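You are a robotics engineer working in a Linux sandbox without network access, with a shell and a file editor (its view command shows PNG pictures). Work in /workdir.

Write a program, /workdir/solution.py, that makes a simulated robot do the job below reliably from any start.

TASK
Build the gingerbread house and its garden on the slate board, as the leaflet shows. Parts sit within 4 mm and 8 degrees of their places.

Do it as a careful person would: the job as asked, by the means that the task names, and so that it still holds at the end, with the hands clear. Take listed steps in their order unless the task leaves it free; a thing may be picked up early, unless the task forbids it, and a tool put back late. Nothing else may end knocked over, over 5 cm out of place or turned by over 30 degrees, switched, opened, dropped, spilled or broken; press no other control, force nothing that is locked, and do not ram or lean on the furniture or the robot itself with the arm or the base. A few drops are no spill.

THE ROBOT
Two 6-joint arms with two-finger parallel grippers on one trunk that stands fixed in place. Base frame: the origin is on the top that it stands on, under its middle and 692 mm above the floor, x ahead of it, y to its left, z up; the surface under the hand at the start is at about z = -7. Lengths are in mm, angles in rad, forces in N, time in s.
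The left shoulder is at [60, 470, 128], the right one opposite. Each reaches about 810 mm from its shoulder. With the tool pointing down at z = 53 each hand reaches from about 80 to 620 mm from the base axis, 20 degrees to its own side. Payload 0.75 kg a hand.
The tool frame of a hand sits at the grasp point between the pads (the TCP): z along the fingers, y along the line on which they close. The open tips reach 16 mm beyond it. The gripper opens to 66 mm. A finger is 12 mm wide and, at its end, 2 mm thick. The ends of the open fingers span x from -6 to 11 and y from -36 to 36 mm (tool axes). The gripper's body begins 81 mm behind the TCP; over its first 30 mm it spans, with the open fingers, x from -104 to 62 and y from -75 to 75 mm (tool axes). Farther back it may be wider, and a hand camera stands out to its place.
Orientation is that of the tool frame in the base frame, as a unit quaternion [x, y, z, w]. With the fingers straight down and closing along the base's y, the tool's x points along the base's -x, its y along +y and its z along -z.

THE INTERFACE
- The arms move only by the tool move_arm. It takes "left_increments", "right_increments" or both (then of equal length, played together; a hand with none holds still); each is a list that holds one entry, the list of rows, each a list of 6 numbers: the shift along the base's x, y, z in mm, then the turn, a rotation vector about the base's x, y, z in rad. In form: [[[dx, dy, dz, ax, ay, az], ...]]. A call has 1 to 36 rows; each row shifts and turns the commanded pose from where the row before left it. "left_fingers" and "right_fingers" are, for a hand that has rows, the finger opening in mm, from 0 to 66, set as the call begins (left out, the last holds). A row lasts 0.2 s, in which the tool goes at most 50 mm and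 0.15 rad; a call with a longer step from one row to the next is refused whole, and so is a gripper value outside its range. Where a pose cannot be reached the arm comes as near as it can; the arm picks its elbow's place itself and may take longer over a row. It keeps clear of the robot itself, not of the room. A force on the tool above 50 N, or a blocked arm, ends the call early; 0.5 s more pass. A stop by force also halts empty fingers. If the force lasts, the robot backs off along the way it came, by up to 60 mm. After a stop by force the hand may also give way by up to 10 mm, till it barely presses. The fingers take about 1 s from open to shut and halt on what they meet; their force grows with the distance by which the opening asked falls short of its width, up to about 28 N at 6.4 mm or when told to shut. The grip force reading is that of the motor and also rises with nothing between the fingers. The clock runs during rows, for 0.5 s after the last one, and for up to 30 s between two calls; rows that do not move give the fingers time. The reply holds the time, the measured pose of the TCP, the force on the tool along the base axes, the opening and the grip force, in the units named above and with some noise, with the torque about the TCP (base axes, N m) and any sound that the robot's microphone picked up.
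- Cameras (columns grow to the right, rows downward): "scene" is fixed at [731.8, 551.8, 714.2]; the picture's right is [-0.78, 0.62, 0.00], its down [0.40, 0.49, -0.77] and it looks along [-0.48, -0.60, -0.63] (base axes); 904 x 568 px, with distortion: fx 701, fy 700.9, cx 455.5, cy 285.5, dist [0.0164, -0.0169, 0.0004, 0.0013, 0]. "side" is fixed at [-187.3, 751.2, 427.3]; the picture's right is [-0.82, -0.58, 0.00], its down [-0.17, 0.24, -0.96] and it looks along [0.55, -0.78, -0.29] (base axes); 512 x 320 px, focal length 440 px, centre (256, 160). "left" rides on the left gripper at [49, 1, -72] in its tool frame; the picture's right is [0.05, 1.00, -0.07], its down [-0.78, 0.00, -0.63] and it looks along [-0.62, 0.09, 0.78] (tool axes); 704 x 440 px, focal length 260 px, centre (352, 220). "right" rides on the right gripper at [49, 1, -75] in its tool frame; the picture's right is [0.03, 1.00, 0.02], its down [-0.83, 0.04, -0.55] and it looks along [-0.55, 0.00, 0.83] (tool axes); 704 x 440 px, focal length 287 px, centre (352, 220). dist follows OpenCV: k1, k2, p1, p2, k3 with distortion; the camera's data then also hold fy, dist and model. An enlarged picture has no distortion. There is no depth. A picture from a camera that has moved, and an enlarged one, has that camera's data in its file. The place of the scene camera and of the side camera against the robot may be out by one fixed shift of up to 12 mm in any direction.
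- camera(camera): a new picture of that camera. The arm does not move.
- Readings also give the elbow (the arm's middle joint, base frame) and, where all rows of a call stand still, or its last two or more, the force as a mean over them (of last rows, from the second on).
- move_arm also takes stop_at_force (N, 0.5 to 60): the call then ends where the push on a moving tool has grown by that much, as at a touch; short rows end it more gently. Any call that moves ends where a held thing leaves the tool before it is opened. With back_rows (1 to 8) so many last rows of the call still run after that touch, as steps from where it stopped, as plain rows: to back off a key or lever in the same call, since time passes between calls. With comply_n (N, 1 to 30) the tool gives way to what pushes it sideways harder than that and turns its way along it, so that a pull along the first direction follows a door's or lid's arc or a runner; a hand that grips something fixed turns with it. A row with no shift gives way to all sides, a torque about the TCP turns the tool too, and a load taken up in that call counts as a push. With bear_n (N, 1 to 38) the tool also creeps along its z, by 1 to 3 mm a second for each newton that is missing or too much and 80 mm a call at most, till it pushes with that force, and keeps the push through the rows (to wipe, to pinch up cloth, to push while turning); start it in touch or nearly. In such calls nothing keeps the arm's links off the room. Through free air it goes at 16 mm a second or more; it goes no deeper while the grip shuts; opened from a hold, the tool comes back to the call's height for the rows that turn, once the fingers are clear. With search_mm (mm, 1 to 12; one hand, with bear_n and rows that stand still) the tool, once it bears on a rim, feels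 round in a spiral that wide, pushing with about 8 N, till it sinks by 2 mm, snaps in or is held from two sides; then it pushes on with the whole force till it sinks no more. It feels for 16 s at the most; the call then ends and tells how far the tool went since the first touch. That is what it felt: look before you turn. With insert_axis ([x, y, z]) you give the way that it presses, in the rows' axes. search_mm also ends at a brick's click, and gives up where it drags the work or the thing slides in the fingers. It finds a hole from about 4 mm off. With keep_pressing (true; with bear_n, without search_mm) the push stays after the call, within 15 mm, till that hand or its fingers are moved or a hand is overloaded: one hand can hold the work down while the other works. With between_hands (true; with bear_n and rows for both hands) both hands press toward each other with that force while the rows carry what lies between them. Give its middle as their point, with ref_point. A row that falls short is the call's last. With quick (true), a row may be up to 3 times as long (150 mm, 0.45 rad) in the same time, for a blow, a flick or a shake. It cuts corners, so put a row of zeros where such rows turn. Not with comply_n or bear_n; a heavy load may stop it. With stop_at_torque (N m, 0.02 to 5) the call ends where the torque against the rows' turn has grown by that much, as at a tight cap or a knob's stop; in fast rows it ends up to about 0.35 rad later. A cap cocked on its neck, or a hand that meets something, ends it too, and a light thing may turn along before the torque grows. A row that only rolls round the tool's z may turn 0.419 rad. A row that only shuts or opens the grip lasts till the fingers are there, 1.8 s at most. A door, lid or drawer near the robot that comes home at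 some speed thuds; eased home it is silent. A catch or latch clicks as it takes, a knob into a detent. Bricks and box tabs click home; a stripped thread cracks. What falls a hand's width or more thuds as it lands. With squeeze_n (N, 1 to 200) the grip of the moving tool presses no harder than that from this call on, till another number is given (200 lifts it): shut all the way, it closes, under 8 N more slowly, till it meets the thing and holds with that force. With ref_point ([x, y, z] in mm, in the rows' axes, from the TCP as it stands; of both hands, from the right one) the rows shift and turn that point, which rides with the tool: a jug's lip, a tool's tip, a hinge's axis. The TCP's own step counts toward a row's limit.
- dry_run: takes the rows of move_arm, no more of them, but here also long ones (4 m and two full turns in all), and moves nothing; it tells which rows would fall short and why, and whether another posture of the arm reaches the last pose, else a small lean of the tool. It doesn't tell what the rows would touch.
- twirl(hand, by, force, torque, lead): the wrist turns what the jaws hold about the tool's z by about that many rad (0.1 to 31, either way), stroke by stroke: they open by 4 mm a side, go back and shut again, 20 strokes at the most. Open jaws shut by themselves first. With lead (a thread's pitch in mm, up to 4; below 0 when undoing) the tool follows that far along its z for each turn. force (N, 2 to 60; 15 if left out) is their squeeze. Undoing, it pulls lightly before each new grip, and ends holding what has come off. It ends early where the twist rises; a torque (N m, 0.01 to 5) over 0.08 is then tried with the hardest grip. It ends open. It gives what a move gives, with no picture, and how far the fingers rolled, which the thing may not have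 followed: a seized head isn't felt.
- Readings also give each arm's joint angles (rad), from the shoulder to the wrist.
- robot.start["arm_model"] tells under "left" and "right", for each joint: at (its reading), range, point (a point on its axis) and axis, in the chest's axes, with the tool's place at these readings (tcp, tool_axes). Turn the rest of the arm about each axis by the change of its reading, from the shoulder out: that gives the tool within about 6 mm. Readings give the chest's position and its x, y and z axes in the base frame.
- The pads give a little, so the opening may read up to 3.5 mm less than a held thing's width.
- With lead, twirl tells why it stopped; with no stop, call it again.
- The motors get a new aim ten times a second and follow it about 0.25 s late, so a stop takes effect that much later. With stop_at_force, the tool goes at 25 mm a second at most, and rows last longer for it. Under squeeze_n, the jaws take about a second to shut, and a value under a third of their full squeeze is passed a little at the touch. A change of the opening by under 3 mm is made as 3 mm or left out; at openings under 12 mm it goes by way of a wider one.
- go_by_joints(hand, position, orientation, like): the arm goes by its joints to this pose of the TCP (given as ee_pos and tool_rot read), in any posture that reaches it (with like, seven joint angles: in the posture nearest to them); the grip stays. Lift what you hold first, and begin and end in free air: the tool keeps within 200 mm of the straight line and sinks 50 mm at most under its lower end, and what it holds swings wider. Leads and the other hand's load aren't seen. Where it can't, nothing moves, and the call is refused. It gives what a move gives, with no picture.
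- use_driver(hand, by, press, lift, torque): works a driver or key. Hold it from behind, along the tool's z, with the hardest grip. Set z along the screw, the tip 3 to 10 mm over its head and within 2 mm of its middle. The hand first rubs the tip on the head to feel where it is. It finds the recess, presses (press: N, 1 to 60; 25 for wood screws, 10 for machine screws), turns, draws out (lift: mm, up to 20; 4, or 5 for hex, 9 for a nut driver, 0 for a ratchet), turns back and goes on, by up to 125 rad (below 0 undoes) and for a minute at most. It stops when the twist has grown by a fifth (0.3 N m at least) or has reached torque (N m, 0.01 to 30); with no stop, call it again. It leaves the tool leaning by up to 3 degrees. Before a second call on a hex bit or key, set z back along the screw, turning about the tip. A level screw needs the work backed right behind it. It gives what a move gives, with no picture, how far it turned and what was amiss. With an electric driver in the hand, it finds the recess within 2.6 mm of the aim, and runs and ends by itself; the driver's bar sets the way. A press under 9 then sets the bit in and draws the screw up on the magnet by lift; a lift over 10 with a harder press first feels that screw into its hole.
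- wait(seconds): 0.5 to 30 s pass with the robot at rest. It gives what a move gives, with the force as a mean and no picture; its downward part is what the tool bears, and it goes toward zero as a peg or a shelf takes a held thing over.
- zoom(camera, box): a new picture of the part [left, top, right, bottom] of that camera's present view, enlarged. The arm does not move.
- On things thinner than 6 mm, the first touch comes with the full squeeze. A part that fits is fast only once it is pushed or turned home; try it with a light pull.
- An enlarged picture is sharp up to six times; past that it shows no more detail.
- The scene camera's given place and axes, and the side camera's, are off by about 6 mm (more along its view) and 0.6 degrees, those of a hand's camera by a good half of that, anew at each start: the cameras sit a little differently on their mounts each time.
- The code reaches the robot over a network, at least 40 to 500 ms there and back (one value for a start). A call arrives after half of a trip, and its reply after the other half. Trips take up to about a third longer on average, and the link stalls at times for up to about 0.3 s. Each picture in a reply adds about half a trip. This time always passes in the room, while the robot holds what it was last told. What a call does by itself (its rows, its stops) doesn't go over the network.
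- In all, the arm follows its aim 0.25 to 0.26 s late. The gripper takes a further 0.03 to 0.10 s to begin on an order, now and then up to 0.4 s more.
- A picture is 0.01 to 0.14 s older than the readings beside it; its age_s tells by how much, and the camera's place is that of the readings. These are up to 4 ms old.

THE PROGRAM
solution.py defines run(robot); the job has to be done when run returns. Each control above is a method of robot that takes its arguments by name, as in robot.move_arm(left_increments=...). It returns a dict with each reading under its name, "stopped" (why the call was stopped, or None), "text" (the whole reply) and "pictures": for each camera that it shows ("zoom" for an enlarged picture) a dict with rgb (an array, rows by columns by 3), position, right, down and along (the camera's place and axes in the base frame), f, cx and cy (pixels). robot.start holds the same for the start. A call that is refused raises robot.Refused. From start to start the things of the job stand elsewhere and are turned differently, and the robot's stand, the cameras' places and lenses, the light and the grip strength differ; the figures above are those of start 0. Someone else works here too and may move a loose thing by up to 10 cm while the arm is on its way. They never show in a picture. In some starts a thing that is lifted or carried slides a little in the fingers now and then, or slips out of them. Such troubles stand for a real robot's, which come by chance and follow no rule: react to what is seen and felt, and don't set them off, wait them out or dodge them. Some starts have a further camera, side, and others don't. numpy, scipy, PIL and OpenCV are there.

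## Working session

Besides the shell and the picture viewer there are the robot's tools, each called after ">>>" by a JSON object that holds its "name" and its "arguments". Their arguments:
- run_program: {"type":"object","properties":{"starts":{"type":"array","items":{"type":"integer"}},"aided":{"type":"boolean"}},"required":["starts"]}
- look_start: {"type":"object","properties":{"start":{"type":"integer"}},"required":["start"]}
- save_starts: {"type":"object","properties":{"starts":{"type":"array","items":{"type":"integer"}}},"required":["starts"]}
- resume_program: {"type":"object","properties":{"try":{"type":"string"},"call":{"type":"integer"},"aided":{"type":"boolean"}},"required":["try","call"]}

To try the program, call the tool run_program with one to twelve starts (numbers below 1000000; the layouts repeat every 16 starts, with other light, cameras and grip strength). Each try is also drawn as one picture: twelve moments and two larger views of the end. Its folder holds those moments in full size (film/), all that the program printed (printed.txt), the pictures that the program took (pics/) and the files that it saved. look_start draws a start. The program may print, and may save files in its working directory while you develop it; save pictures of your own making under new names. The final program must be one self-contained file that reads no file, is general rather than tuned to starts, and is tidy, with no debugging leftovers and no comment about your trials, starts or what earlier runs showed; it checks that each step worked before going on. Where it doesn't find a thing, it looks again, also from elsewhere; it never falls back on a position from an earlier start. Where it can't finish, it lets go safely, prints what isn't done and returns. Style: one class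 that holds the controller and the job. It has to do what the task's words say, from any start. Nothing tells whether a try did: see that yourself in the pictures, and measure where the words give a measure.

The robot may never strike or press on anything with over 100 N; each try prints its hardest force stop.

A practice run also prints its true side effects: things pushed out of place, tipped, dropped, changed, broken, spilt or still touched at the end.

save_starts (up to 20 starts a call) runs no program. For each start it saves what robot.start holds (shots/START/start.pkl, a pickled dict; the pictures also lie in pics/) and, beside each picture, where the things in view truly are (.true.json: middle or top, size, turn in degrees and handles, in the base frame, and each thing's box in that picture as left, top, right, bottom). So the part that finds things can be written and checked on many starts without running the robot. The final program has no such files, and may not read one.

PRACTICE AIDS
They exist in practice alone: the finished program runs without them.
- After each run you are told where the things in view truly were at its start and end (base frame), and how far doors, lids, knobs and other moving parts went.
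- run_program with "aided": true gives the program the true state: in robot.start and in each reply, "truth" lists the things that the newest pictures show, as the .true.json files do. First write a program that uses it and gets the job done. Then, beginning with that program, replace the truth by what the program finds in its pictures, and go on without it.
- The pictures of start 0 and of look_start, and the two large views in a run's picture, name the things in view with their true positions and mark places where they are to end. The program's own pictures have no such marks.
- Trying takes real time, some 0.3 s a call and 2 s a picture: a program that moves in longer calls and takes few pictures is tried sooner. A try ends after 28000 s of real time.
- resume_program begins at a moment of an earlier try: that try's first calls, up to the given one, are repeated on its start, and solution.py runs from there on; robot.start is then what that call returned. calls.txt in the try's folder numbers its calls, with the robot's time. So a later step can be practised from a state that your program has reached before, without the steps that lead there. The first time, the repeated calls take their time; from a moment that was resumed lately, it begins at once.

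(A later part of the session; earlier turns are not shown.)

```bash
cd /workdir && cat src/00*.py src/10_math.py src/20_shapes.py src/40_state.py
```

```text
"""Builds the gingerbread house and its garden on the slate board.

One Kalman filter holds the size of the kit, the errors of both arms and of the cameras, and the pose
of every thing. It is fed by matching the things' outlines to the pictures. Grips and paths are planned
against that model, and every part is guided into its place by sight and checked there.

Lengths are in mm and angles in rad. Poses are 4 x 4 matrices. Shapes are given at the kit's nominal
size; a biscuit's x runs along its foot, its y through its thickness and its z upwards.
"""
import itertools
from types import SimpleNamespace as Record

import cv2
import numpy as np
from scipy import ndimage
from scipy.optimize import linear_sum_assignment
from scipy.sparse.csgraph import dijkstra
from scipy.spatial import ConvexHull
from scipy.spatial.distance import cdist
from scipy.spatial.transform import Rotation

# ---------------------------------------------------------------------------------------------- poses

X, Y, Z = np.eye(3)


def length(v):
    return np.linalg.norm(v, axis=-1)


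def unit(v):
    return v / np.maximum(length(v), 1e-12)[..., None]


def dot(a, b):
    return (a * b).sum(-1)


def shift(v):
    """The pose, or stack of poses, that shifts by v."""
    v = np.asarray(v, float)
    pose = np.tile(np.eye(4), v.shape[:-1] + (1, 1))
    pose[..., :3, 3] = v
    return pose


def turn(axis, angle):
    """The pose, or stack of poses, that turns about the axis numbered 0, 1 or 2."""
    pose = np.tile(np.eye(4), np.shape(angle) + (1, 1))
    i, j = (axis + 1) % 3, (axis + 2) % 3
    pose[..., i, i] = pose[..., j, j] = np.cos(angle)
    pose[..., j, i] = np.sin(angle)
    pose[..., i, j] = -pose[..., j, i]
    return pose


def twist(v):
    """The pose, or stack of poses, of a shift and a rotation vector."""
    v = np.array(v, float)
    pose = shift(v[..., :3])
    pose[..., :3, :3] = Rotation.from_rotvec(v[..., 3:]).as_matrix()
    return pose


def step_between(a, b):
    """The shift and the rotation vector, in the outer axes, that lead from pose a to pose b."""
    rotation = Rotation.from_matrix(b[..., :3, :3] @ np.swapaxes(a[..., :3, :3], -1, -2))
    return np.concatenate([b[..., :3, 3] - a[..., :3, 3], rotation.as_rotvec()], -1)


def blend(a, b, shares):
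    """Poses on the straight way from pose a to pose b."""
    return shift(a[:3, 3]) @ twist(np.outer(shares, step_between(a, b))) @ shift(-a[:3, 3]) @ a


def inverse(pose):
    return np.linalg.inv(pose)


def carry(pose, points):
    """Points moved by a pose, or by each of a stack of poses."""
    points = np.asarray(points, float)
    if points.ndim == 1:
        return pose[..., :3, :3] @ points + pose[..., :3, 3]
    return points @ np.swapaxes(pose[..., :3, :3], -1, -2) + pose[..., None, :3, 3]


def adjoint(pose):
    """Maps a small twist in the pose's own frame to the same motion in the base frame."""
    axes = pose[:3, :3]
    out = np.zeros((6, 6))
    out[:3, :3] = out[3:, 3:] = axes
    out[:3, 3:] = np.cross(pose[:3, 3], axes.T).T
    return out


def among(thing, things):
    return any(thing is other for other in things)


def corners(low, high):
    return np.array(list(itertools.product(*zip(low, high))), float)


# ---------------------------------------------------------------------------------------------- robot

SHOULDER = np.array([60.0, 470.0, 128.1])
UPPER_ARM, FOREARM, HAND = np.array([60.0, 0.0, 300.0]), 300.0, 199.8
JOINT_AXES = (2, 1, 1, 2, 1, 2)
JOINT_LOW = np.array([-2.6, -0.65, 0.36, -2.6, 0.25, -3.0])
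JOINT_HIGH = np.array([2.6, 1.17, 2.85, 2.6, 2.14, 3.0])
PAD = np.array([4.2, 0.0, 9.0])  # the middle of the pads in the tool frame
FINGER = np.array([[16.5, -1, 9.5, 0, 2], [-20, -13, 20, 2.5, 19], [-45, -22, 35, 4.3, 27],
                   [-72, -18, 28, 5, 28]])  # sections: z, from x, to x, from y, to y
LINK_BOXES = [(0, (-75, -75, -135), (75, 75, -45)), (0, (-45, -55, -45), (45, 55, 35)),
              (1, (-22, -35, 0), (22, 35, 300)), (1, (-22, -50, 275), (85, 50, 325)),
              (2, (-25, -38, -25), (25, 38, 320)), (4, (-38, -36, -15), (38, 36, 68)),
              (5, (-38, -20, -132), (20, 20, -97)), (5, (-16, -77, -98), (24, 77, -72)),
              (5, (-110, -23, -137), (-38, 23, -95)), (5, (24, -11, -94), (63, 11, -70))]
LINK_BALLS = np.array([(0, 0, 0, -90, 85), (0, 0, 0, 0, 60), (2, 0, 0, 0, 58)]
                      + [(1, 0, 0, z, 42) for z in (90, 160, 230, 295)]
                      + [(2, 0, 0, z, 40) for z in (60, 110, 160, 210, 255, 300)]
                      + [(5, 4, y, -85, 24) for y in range(-63, 64, 21)]
                      + [(5, 52, 0, -82, 14), (5, 35, 0, -84, 10), (5, -85, 0, -116, 34), (5, -50, 0, -120, 24),
                         (5, -8, 0, -115, 36), (5, 0, 0, -155, 44)], float)  # link, x, y, z, radius
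FIRST_MOVING, FIRST_FOREARM, FIRST_HAND = 2, 7, 13  # among those balls
HAND_OUTLINE = [(-1, 16.5), (9.5, 16.5), (20, -20), (35, -45), (35, -70), (63, -70), (63, -94), (42, -104), (42, -200),
                (-42, -200), (-42, -137), (-110, -137), (-110, -95), (-38, -95), (-22, -72), (-22, -45), (-13, -20)]
JOINT_REACH = np.array([450, 450, 350, 170, 220, 110])  # about how far a rad of each joint moves the hand
STIFFNESS = np.array([100, 105, 135, 27, 50, 20])  # of the joints, in N m a rad
SLACK = np.array([[2.2, 2, 1, 2.5, 3, 1.2], [0, 24, 8, 2, 5, 0]]) * 1e-3  # their lag from friction: bare, and by load
SAG = np.array([0, 33, 3, 13, 16, 0]) * 1e-3  # how far they sink below their command, by load
TARE = np.array([0, 0.83, 0.2, 0, 0, 0])  # what their torques read with neither friction nor touch, by load


def link_frames(q):
    """The six links' poses in the shoulder's frame, the tool last; q may be a stack."""
    q = np.asarray(q, float)
    frames = [turn(2, q[..., 0])]
    frames.append(frames[-1] @ turn(1, q[..., 1]))
    frames.append(frames[-1] @ shift(UPPER_ARM) @ turn(1, q[..., 2]))
    frames.append(frames[-1] @ shift(FOREARM * Z) @ turn(2, q[..., 3]))
    frames.append(frames[-1] @ turn(1, q[..., 4]))
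    frames.append(frames[-1] @ turn(2, q[..., 5]) @ shift(HAND * Z))
    return np.stack(frames, -3)


def solve_joints(tool):
    """Joint angles for a tool pose, or a stack of them, in the shoulder's frame."""
    wrist = tool[..., :3, 3] - HAND * tool[..., :3, 2]
    upper, crook = length(UPPER_ARM), np.arctan2(UPPER_ARM[0], UPPER_ARM[2])
    bend = np.arccos(np.clip((dot(wrist, wrist) - upper ** 2 - FOREARM ** 2) / (2 * upper * FOREARM), -1, 1))
    waist = np.arctan2(wrist[..., 1], wrist[..., 0])
    shoulder = (np.arctan2(length(wrist[..., :2]), wrist[..., 2]) - crook
                - np.arctan2(FOREARM * np.sin(bend), upper + FOREARM * np.cos(bend)))
    hand = turn(1, -shoulder - bend - crook) @ turn(2, -waist) @ tool
    return np.stack([waist, shoulder, bend + crook, np.arctan2(hand[..., 1, 2], hand[..., 0, 2]),
                     np.arccos(np.clip(hand[..., 2, 2], -1, 1)), np.arctan2(hand[..., 2, 1], -hand[..., 2, 0])], -1)


def joint_room(q):
    """How far the joints are from their nearest limit, or the gripper's housing from the forearm."""
    housing = JOINT_HIGH[4] - 0.36 * np.clip((np.abs(q[..., 5]) - 1.8) / 0.7, 0, 1) - q[..., 4]
    return np.minimum(np.minimum(q - JOINT_LOW, JOINT_HIGH - q).min(-1), housing)


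def joint_loads(q):
    """The share of its greatest gravity torque that each joint bears."""
    frames = link_frames(q)
    weight = carry(frames[..., 5, :, :], (-12, 0, -110))
    return np.stack([-np.cross(frames[..., i, :3, axis], weight - frames[..., i, :3, 3])[..., 2] / reach
                     for i, (axis, reach) in enumerate(zip(JOINT_AXES, (600, 600, 350, 90, 90, 90)))], -1)


def joint_slack(q):
    return SLACK[0] + SLACK[1] * np.abs(joint_loads(q))


def hull_planes(points):
    return np.unique(ConvexHull(points).equations.round(6), axis=0)


def finger_solids(side):
    """The bounding planes of the two convex pieces of a shut finger."""
    sections = [[(x, side * y, z) for x in (x0, x1) for y in (y0, y1)] for z, x0, x1, y0, y1 in FINGER]
    return [hull_planes(np.concatenate(sections[:2])), hull_planes(np.concatenate(sections[1:]))]


def finger_balls(gap):
    """Balls (x, y, z, radius) that fill both fingers at this opening, in the tool frame."""
    balls = []
    for z in (15.3, 12.5, 9, 4, -2, -10, -20, -33, -47, -62):
        x0, x1, y0, y1 = (np.interp(-z, -FINGER[:, 0], column) for column in FINGER.T[1:])
        radius = (y1 - y0) / 2
        for x, side in itertools.product(np.linspace(x0 + 0.8 * radius, x1 - 0.8 * radius, 2 + (z > 0)), (-1, 1)):
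            balls.append((x, side * (gap + y0 + y1) / 2, z, radius))
    return np.array(balls)


LINK_SOLIDS = [(link, hull_planes(corners(low, high))) for link, low, high in LINK_BOXES]
FINGER_SOLIDS = [(side, planes) for side in (-1, 1) for planes in finger_solids(side)]


def crosses(planes, start, ends, margin):
    """Whether the lines from start to the ends run into a convex solid that is grown by the margin."""
    outside = planes[:, :3] @ start + planes[:, 3] - margin
    rate = planes[:, :3] @ (ends - start).T + 1e-12
    at = -outside[:, None] / rate
    enter, leave = np.where(rate < 0, at, -np.inf).max(0), np.where(rate > 0, at, np.inf).min(0)
    return (enter < leave) & (enter > 0) & (enter < 1)


# --------------------------------------------------------------------------------------------- shapes

TABLE, GINGER, WOOD, CLIP, SLATE, SUGAR = range(6)
THICK, SLAB, CLIP_HEIGHT, RACK_FLOOR, RACK_TOP, CANDY_RADIUS = 6.0, 10.0, 9.0, 14.0, 28.0, 6.0
FIELD_RIM, FIELD_GRAIN = 40, 2  # a prism's distance field reaches this far and has so many cells a mm


def prism(polygon, thick, stuff, frame=np.eye(4), bevel=0.4, spacing=2.0):
    """A polygon in x and z, drawn out along y. Each edge sample holds its place, its direction and the
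    normals of the two faces that meet there."""
    polygon = np.array(polygon, float)
    if cv2.contourArea(polygon.astype(np.float32), True) < 0:
        polygon = polygon[::-1]
    vertices = np.insert(polygon, 1, 0, axis=1)
    sides = np.roll(vertices, -1, 0) - vertices
    normals = np.cross(Y, unit(sides))

    def shares(span):
        count = max(1, int(span / spacing))
        return (np.arange(count) + 0.5) / count

    edges = []
    for i, (vertex, side) in enumerate(zip(vertices, sides)):
        edges += [(vertex + side * share + face * thick / 2, unit(side), normals[i], face)
                  for face in (-Y, Y) for share in shares(length(side))]
        if normals[i - 1] @ unit(side) < -0.1:
            edges += [(vertex + Y * thick * (share - 0.5), Y, normals[i - 1], normals[i]) for share in shares(thick)]
    edges = np.array(edges) @ frame[:3, :3].T
    edges[:, 0] += frame[:3, 3]
    low, high = vertices.min(0) - Y * thick / 2, vertices.max(0) + Y * thick / 2
    field = None
    if len(polygon) != 4:
        xs, zs = (np.arange(low[i] - FIELD_RIM, high[i] + FIELD_RIM, 1 / FIELD_GRAIN) for i in (0, 2))
        contour = polygon.astype(np.float32)
        field = -np.array([[cv2.pointPolygonTest(contour, (x, z), True) for z in zs] for x in xs])
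    return Record(edges=edges, low=low, high=high, field=field, back=inverse(frame), stuff=stuff, bevel=bevel)


def block(middle, size, stuff, frame=np.eye(4), **finish):
    x, z = size[0] / 2, size[2] / 2
    return prism([(-x, -z), (x, -z), (x, z), (-x, z)], size[1], stuff, frame @ shift(middle), **finish)


def polygon_distance(solid, points):
    """The signed distance from a prism's polygon, for points in the prism's own frame."""
    beyond = np.maximum(solid.low - points, points - solid.high)[..., ::2]
    if solid.field is None:
        return length(np.maximum(beyond, 0)) + np.minimum(beyond.max(-1), 0)
    cells = np.rint((points - solid.low + FIELD_RIM)[..., ::2] * FIELD_GRAIN).astype(int)
    cells = np.clip(cells, 0, np.array(solid.field.shape) - 1)
    mapped = solid.field[cells[..., 0], cells[..., 1]]
    return np.sign(mapped) * np.hypot(mapped, length(np.maximum(beyond - FIELD_RIM, 0)))


def shape_distance(shape, points, reach=FIELD_RIM):
    """The signed distance of points from a shape; beyond the reach, that from its box."""
    out = length(np.maximum(np.maximum(shape.low - points, points - shape.high), 0))
    near = out < reach
    if near.any():
        points, best = points[near], np.inf
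        for solid in shape.bulk:
            local = carry(solid.back, points)
            flat, across = polygon_distance(solid, local), np.abs(local[:, 1]) - solid.high[1]
            outside = np.hypot(np.maximum(flat, 0), np.maximum(across, 0))
            best = np.minimum(best, outside + np.minimum(np.maximum(flat, across), 0))
        out[near] = best
    return out


def box_span(low, high, start, rays):
    """Which rays meet a box, and at what multiples of themselves they enter and leave it."""
    rays = rays.T + 1e-12
    a, b = (low - start)[:, None] / rays, (high - start)[:, None] / rays
    enter, leave = np.minimum(a, b).max(0), np.maximum(a, b).min(0)
    met = np.flatnonzero((enter < leave) & (leave > 0))
    return met, enter[met], leave[met]


def shape_hits(shape, start, rays):
    """At what multiple of itself each ray first meets a shape, and the stuff that it meets."""
    first, stuff = np.full(len(rays), np.inf), np.full(len(rays), TABLE)
    near = box_span(shape.low, shape.high, start, rays)[0]
    for solid in shape.solids if len(near) else ():
        origin, local = carry(solid.back, start), rays[near] @ solid.back[:3, :3].T
        met, enter, leave = box_span(solid.low, solid.high, origin, local)
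        if len(met) and solid.field is not None:
            at = enter[:, None] + (leave - enter)[:, None] * np.linspace(0, 1, 16)
            inside = polygon_distance(solid, origin + at[..., None] * local[met, None]) < 0
            enter = np.where(inside, at, np.inf).min(1)
        closer = enter < first[near[met]]
        first[near[met][closer]], stuff[near[met][closer]] = enter[closer], solid.stuff
    return first, stuff


def make_shape(solids, bulk=None, **more):
    """A rigid set of prisms; bulk is a coarser set that is used for clearances."""
    counts = [len(solid.edges) for solid in solids]
    box = np.concatenate([carry(inverse(solid.back), corners(solid.low, solid.high)) for solid in solids])
    return Record(solids=solids, bulk=bulk or solids, low=box.min(0), high=box.max(0),
                  middle=(box.min(0) + box.max(0)) / 2, edges=np.concatenate([solid.edges for solid in solids]),
                  stuff=np.repeat([solid.stuff for solid in solids], counts),
                  bevel=np.repeat([solid.bevel for solid in solids], counts), **more)


def rim_balls(polygon, radius, spacing):
    """Balls (x, y, z, radius) along a polygon in x and z."""
    points = np.concatenate([np.linspace(a, b, int(length(b - a) / spacing) + 1, endpoint=False)
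                             for a, b in zip(polygon, np.roll(polygon, -1, 0))])
< truncated lines 321-362 >
...2, 1), (84, 42)) for x in (-110, 110)],
    [("side wall", standing(x, 40, 1), (9,)) for x in (-48, 48)],
    [("gable", standing(0, y), (80, 40)) for y in (-12, 92)],
    [("roof panel", sloping(side), ()) for side in (-1, 1)],
    [("candy stick", standing(0, 40, 1) @ shift(136.2 * Z), ())],
]
# Poses against their places at which parts may be let go where the fingers have no room to follow them home.
RELEASES = {"upper tree half": shift(np.outer((0, 9, 15, 18), Z)),
            "roof panel": shift(Z) @ turn(0, np.radians([1, 5, 8, 11, 14])),
            "candy stick": shift(np.outer((1, 2.5, 4, 5.5), Z))}
# The middles of the leaflet's prints, on its card.
PRINTS = [(x, 0, z) for x in (-153, -51, 51, 153) for z in (122, 214)] + [(-102, 0, 45), (102, 0, 45)]
CLIPPED = {"toadstool": 14.4, "fence": 40.4, "lower tree half": 28.4, "side wall": 70.4}  # middle to clip's end


def board_shape():
    slab = block((0, 0, SLAB / 2), (300, 250, SLAB), SLATE, spacing=6, bevel=1.5)
    solids, bulk, clips = [slab], [slab], []
    for (kind, place, _), half_turn in itertools.product(itertools.chain(*LEAFLET), (0, np.pi)):
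        if kind in CLIPPED:
            frame = place @ turn(2, half_turn) @ shift((CLIPPED[kind], 0, CLIP_HEIGHT / 2))
            bars = [((2.9, 0, 0), (5.8, 19.9))] + [((-2.75, y, 0), (16.9, 6.6)) for y in (-6.75, 6.75)]
            solids += [block(at, size + (CLIP_HEIGHT,), CLIP, frame, spacing=4, bevel=2.5) for at, size in bars]
            bulk.append(block((-2.75, 0, 0), (16.9, 20, CLIP_HEIGHT), CLIP, frame, spacing=50))
            clips.append(carry(frame, (-2, 0, 1.5)))
    return make_shape(solids, bulk, clips=np.array(clips))


def leaflet_shape(lean, size):
    depth, height = 300 * size * np.sin(lean), 300 * size * np.cos(lean)
    profile = [(-4, 0), (150 * size, 0), (depth - 4, height)]
    return make_shape([prism(profile, 424 * size, TABLE, turn(2, np.pi / 2), spacing=12)])


def kit_shapes():
    tree = [(28, 0), (28, 11), (15, 35), (23, 35), (11, 60), (18, 60), (9, 84)]
    cap = [(21 * np.cos(a), 26 + 21 * np.sin(a)) for a in np.arange(4) * np.pi / 8] + [(0, 47)]
    ring = [(CANDY_RADIUS * np.cos(a), CANDY_RADIUS * (1 + np.sin(a))) for a in np.arange(16) * np.pi / 8]
    candy = prism(ring, 130, SUGAR, turn(2, np.pi / 2), bevel=0)
    return {
        "fence": biscuit([(40, 0), (40, 32), (33, 40), (26, 32), (26, 26), (18, 26), (18, 32), (11, 40), (4, 32),
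                          (4, 26)], [(11, 26.5), (32, 26.5)]),
        "toadstool": biscuit([(14, 0), (14, 11), (10, 11), (7, 26)] + cap, [(0, 35), (11, 35)]),
        "lower tree half": biscuit(tree + slot(0, 84, 42)[:2:-1], [(9.5, 66), (11, 43), (16, 12)]),
        "upper tree half": biscuit(slot(0, 0, 42)[3:] + tree, [(0, 79), (12, 67), (14, 43), (16, 12)]),
        "side wall": biscuit([(70, 0), (70, 80)] + slot(52, 80, 40)[::-1],
                             [(0, 59), (0, 64), (34, 62), (63, 66), (58, 30)]),
        "gable": biscuit(slot(48, 0, 40) + [(65, 0), (65, 60), (77.8, 72.8), (70.7, 79.9), (62.9, 72.1), (0, 135)],
                         [(0, 112), (20, 94), (44, 70), (53, 52)]),
        "roof panel": biscuit([(70, 0), (70, 88)], [(0, 71), (0, 80), (30, 80), (58, 77), (64.5, 62)]),
        "candy stick": make_shape([candy], holds=[(x, 9.5) for x in (0, 15, 30)],
                                  rim=np.array([(x, 0, CANDY_RADIUS, CANDY_RADIUS) for x in range(-60, 61, 10)])),
        "board": board_shape(),
        "leaflet": leaflet_shape(0.4, 1),
        "stick rest": make_shape([block((0, 0, 11), (90, 28, 22), TABLE, spacing=5)]),
        "wide rack": rack_shape(150, 43, 2 * ["side wall", "roof panel", "gable"]),
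        "narrow rack": rack_shape(100, 40, ["toadstool"] + 2 * ["fence", "lower tree half", "upper tree half"]),
    }


# ---------------------------------------------------------------------------------------- the builder

# How a thing may sit, as shifts along and turns about its own axes: the standard deviations of its pose, and how
# far it is searched for when it seems to have been displaced.
ON_TABLE = np.array([(2, 2, 0.2, 0.001, 0.001, 0.016), (40, 40, 0, 0, 0, 0.25)])
IN_SLOT = np.array([(1.5, 0.4, 0.2, 0.015, 0.003, 0.006), (25, 1, 1, 0.13, 0.02, 0.02)])
IN_HAND = np.array([(2, 0.6, 2, 0.015, 0.035, 0.015), (14, 0, 14, 0, 0.3, 0)])
IN_PLACE = np.array([(0.8, 0.5, 0.6, 0.015, 0.006, 0.01), (8, 5, 9, 0.17, 0.1, 0.08)])
LYING = np.array([(3, 3, 0.2, 0, 0.002, 0.04), (20, 20, 0, 0, 0, 0.2)])
PROPPED = np.array([(3, 3, 2, 0, 0.04, 0.04), (15, 12, 7, 0, 0.18, 0.15)])
FALLEN = np.array([(2, 2, 2, 0.04, 0.04, 0.04), (12, 8, 12, 0.2, 0.2, 0.15)])
NUDGED = np.array([0.7, 0.7, 0, 0, 0, 0.004])
ROOM_CELL, TALLEST = 8.0, 260.0  # the cells of the map of other things, and how tall those may be
BERTH = 16.0  # the clearance that is kept on long ways
OPENING, STANDOFF = 18.0, 42.0  # the fingers' opening round a part, and from how far they come to it
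SQUEEZE, TOUCH = 14.0, 4.0  # the grip on a part, and the downward force that counts as a touch
TOLERATED = 0.85  # the share of the allowed misfit beyond which a part is seated afresh
WIDE = 66.0  # the fingers' opening for looking
JOINT_NOISE = np.array([0.7, 0.7, 0.7, 1.0, 1.0, 1.0]) * 1e-3
CAMERA_ERRORS = np.array([6, 6, 9, 0.012, 0.012, 0.012])
ARM_ERRORS = np.r_[[0.045] * 6,  # the joints' zeros
                   0, 0.012, 0.008, 0.005, 0.005, 0,  # their give under the arm's weight
                   4, 4, 4, 0.008, 0.008, 0,  # the place of the shoulder
                   3.5, 3.5, 3.5, 0.006, 0.006, 0.006,  # the seat of the hand's camera
                   JOINT_NOISE]  # what the joints' readings miss just now
# The left hand's stations for looking over the table: x, y, z, and its heading, lean and roll in degrees.
STATIONS = [(300, 200, 310, 0, 0, 0), (190, 220, 320, 100, 28, 0), (280, 240, 320, 55, 25, 10),
            (370, 380, 330, 0, -28, 0), (290, 150, 330, -5, -28, 0), (190, 210, 310, -10, 8, -12),
            (310, 210, 310, -90, 12, 0), (330, 210, 320, -150, 25, -15), (310, 330, 320, -185, 38, 0)]


class Builder:
    """The controller and the job."""

    def __init__(self, robot):
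        self.robot = robot
        self.random = np.random.default_rng(0)
        self.shapes = kit_shapes()
        self.hand_outline = prism(HAND_OUTLINE, 1, TABLE, spacing=50)
        self.state, self.covariance = np.array([1.0, -6.0]), np.diag([0.04, 8.0]) ** 2
        self.cameras = {}
        self.arms = [self.make_arm("left", 1), self.make_arm("right", -1)]
        for name, data in robot.start["pictures"].items():
            arm = next((arm for arm in self.arms if arm.name == name), None)
            self.cameras[name] = Record(
                name=name, arm=arm, f=data["f"], centre=np.array([data["cx"], data["cy"]]),
                size=np.array(data["rgb"].shape[1::-1]),
                mount=(inverse(self.as_read(arm, arm.q)) if arm else np.eye(4)) @ camera_pose(data),
                index=arm.index[18:24] if arm else self.add_states(CAMERA_ERRORS), sound=bool(arm))
        self.things = []  # those whose places are known
        self.room, self.rooms, self.surveyed, self.reviewed = None, [], False, False
        self.board, self.candy, self.leaflet, self.rest, self.trial = map(
            self.add_thing, ("board", "candy stick", "leaflet", "stick rest", "fence"))
        self.racks = [self.add_thing("wide rack"), self.add_thing("narrow rack")]
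        for rack in self.racks:
            rack.stock, rack.studied = [self.add_thing(kind) for kind in rack.shape.contents], False
        self.parts = self.racks[0].stock + self.racks[1].stock + [self.candy]
        self.places = [Record(step=step, kind=kind, on=self.board, pose=pose, gates=gates, play=IN_PLACE)
                       for step, entries in enumerate(LEAFLET) for kind, pose, gates in entries]

    def make_arm(self, name, side):
        arm = Record(name=name, side=side, shoulder=shift(SHOULDER * (1, side, 1)), held=None,
                     index=self.add_states(ARM_ERRORS), lead_doubt=100.0, claim=np.zeros((0, 6)))
        self.read(arm, self.robot.start)
        arm.command = shift(self.as_read(arm, arm.q)[:3, 3]) @ turn(1, np.pi)
        arm.lead = step_between(self.aim(arm, arm.q, 0), arm.command)
        return arm

    def read(self, arm, reply):
        mirror = np.array([-arm.side, 1, 1, -arm.side, 1, -arm.side])
        arm.q = np.delete(reply[arm.name + "_joint angles"], 2) * mirror
        arm.gap = reply[arm.name + "_finger_gap"]
        frames = link_frames(arm.q)
        axes = frames[range(6), :3, JOINT_AXES]
        torques = (np.cross(axes, frames[3, :3, 3] - frames[:, :3, 3]) @ reply[arm.name + "_ft_force"] / 1000
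                   + axes @ reply[arm.name + "_wrist_torque"])
        arm.effort = (TARE * joint_loads(arm.q) - torques) / STIFFNESS  # how far each motor pulls ahead of its joint

    def other(self, arm):
        return self.arms[arm is self.arms[0]]

    # ------------------------------------------------------------------------------- the filter's state

    @property
    def scale(self):
        return self.state[0]

    @property
    def table(self):
        return self.state[1]

    def add_states(self, deviations):
        index = len(self.state) + np.arange(len(deviations))
        self.state = np.pad(self.state, (0, len(index)))
        self.covariance = np.pad(self.covariance, (0, len(index)))
        self.loosen(index, deviations)
        return index

    def loosen(self, index, deviations):
        self.covariance[index, index] += np.square(deviations)

    def forget(self, index, deviations):
        self.state[index] = self.covariance[index] = self.covariance[:, index] = 0
        self.loosen(index, deviations)

    def add_thing(self, kind):
        return Record(kind=kind, shape=self.shapes[kind], index=self.add_states(np.zeros(6)), on=None, arm=None,
                      place=None, astray=False, shown=0, matched=0.0)

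    def put(self, thing, pose, play, on=None, arm=None, pivot=np.zeros(3)):
        """Takes the thing to be at this pose, riding on another thing, in a hand or on the table."""
        self.remove(thing)
        self.things.append(thing)
        thing.on, thing.arm, thing.pivot, thing.play, thing.missed = on, arm, pivot, play, False
        thing.seat = inverse(self.carrier_pose(thing)) @ pose @ shift(pivot)
        if on:
            thing.seat[:3, 3] /= self.scale
        if arm:
            arm.held = thing
        self.forget(thing.index, play[0])

    def remove(self, thing):
        """Takes the thing's whereabouts to be unknown."""
        self.things = [other for other in self.things if other is not thing]
        if thing.arm:
            thing.arm.held = None
        thing.on = thing.arm = thing.place = None

    def riders(self, thing):
        return [other for other in self.things if other.on is thing]

    def as_read(self, arm, q):
        """The tool's pose as the robot itself reckons it from these joint readings."""
        return arm.shoulder @ link_frames(q)[..., 5, :, :]

    def joint_errors(self, arm, q):
        errors = self.state[arm.index]
        return errors[:6] + errors[6:12] * joint_loads(q) + errors[24:]

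    def arm_base(self, arm):
        return arm.shoulder @ twist(self.state[arm.index[12:18]])

    def links(self, arm, q):
        """Where the links truly are at these joint readings."""
        return self.arm_base(arm) @ link_frames(q + self.joint_errors(arm, q))

    def tool(self, arm):
        return self.links(arm, arm.q)[5]

    def joints_for(self, arm, tool):
        """The joint readings at which the tool truly has this pose, or these poses."""
        q = solve_joints(inverse(self.arm_base(arm)) @ tool)
        return q - self.joint_errors(arm, q - self.state[arm.index[:6]])

    def carrier_pose(self, thing):
        return self.pose(thing.on) if thing.on else self.tool(thing.arm) if thing.arm else shift(self.table * Z)

    def sized(self, pose):
        """A pose whose place is given at the kit's nominal size, at its true size."""
        return shift(pose[:3, 3] * (self.scale - 1)) @ pose

    def pose(self, thing):
        seat = self.sized(thing.seat) if thing.on else thing.seat
        return self.carrier_pose(thing) @ seat @ twist(self.state[thing.index]) @ shift(-thing.pivot)

    def model(self, thing):
        """Maps the thing's nominal shape into the base frame."""
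        return self.pose(thing) * (self.scale, self.scale, self.scale, 1)

    def middle(self, thing):
        return carry(self.model(thing), thing.shape.middle)

    def distances(self, thing, points):
        """How far points in the base frame are from the thing."""
        return shape_distance(thing.shape, carry(inverse(self.model(thing)), points))

    def lens_pose(self, camera, q=None):
        base = self.links(camera.arm, camera.arm.q if q is None else q)[5] if camera.arm else np.eye(4)
        return base @ camera.mount @ twist(self.state[camera.index])

    def tool_motion(self, arm, q):
        """How the tool moves with each entry of the state: six rows of a twist and one of growth."""
        links = self.links(arm, q)
        axes = links[range(6), :3, JOINT_AXES]
        joints = np.r_[np.cross(links[:, :3, 3], axes).T, axes.T]
        motion = np.zeros((7, len(self.state)))
        motion[:6, arm.index] = np.c_[joints, joints * joint_loads(q), adjoint(self.arm_base(arm)),
                                      np.zeros((6, 6)), joints]
        return motion

    def lens_motion(self, picture):
        camera = picture.camera
        motion = self.tool_motion(camera.arm, picture.q) if camera.arm else np.zeros((7, len(self.state)))
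        motion[:6, camera.index] = adjoint(picture.pose)
        return motion

    def thing_motion(self, thing):
        pose = self.pose(thing)
        if thing.on:
            motion = self.thing_motion(thing.on)
        else:
            motion = self.tool_motion(thing.arm, thing.arm.q) if thing.arm else np.zeros((7, len(self.state)))
            motion[2, 1] = not thing.arm
            motion[[0, 1, 2, 6], 0] = np.r_[-pose[:3, 3], 1] / self.scale
        motion[:6, thing.index] = adjoint(pose @ shift(thing.pivot))
        return motion

    def correct(self, prior, tracks):
        """One Kalman step from the prior state; gives the new state and its covariance."""
        information, pull = np.zeros_like(self.covariance), np.zeros_like(prior)
        for track in tracks:
            weighted = track.rows.T * track.weights
            gathered = weighted @ track.rows @ track.motion
            information += track.motion.T @ gathered
            pull += track.motion.T @ (weighted @ track.offsets + gathered @ (track.state - prior))
        covariance = np.linalg.solve(np.eye(len(prior)) + self.covariance @ information, self.covariance)
        return prior + covariance @ pull, (covariance + covariance.T) / 2
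cat: 'src/00*.py': No such file or directory
```

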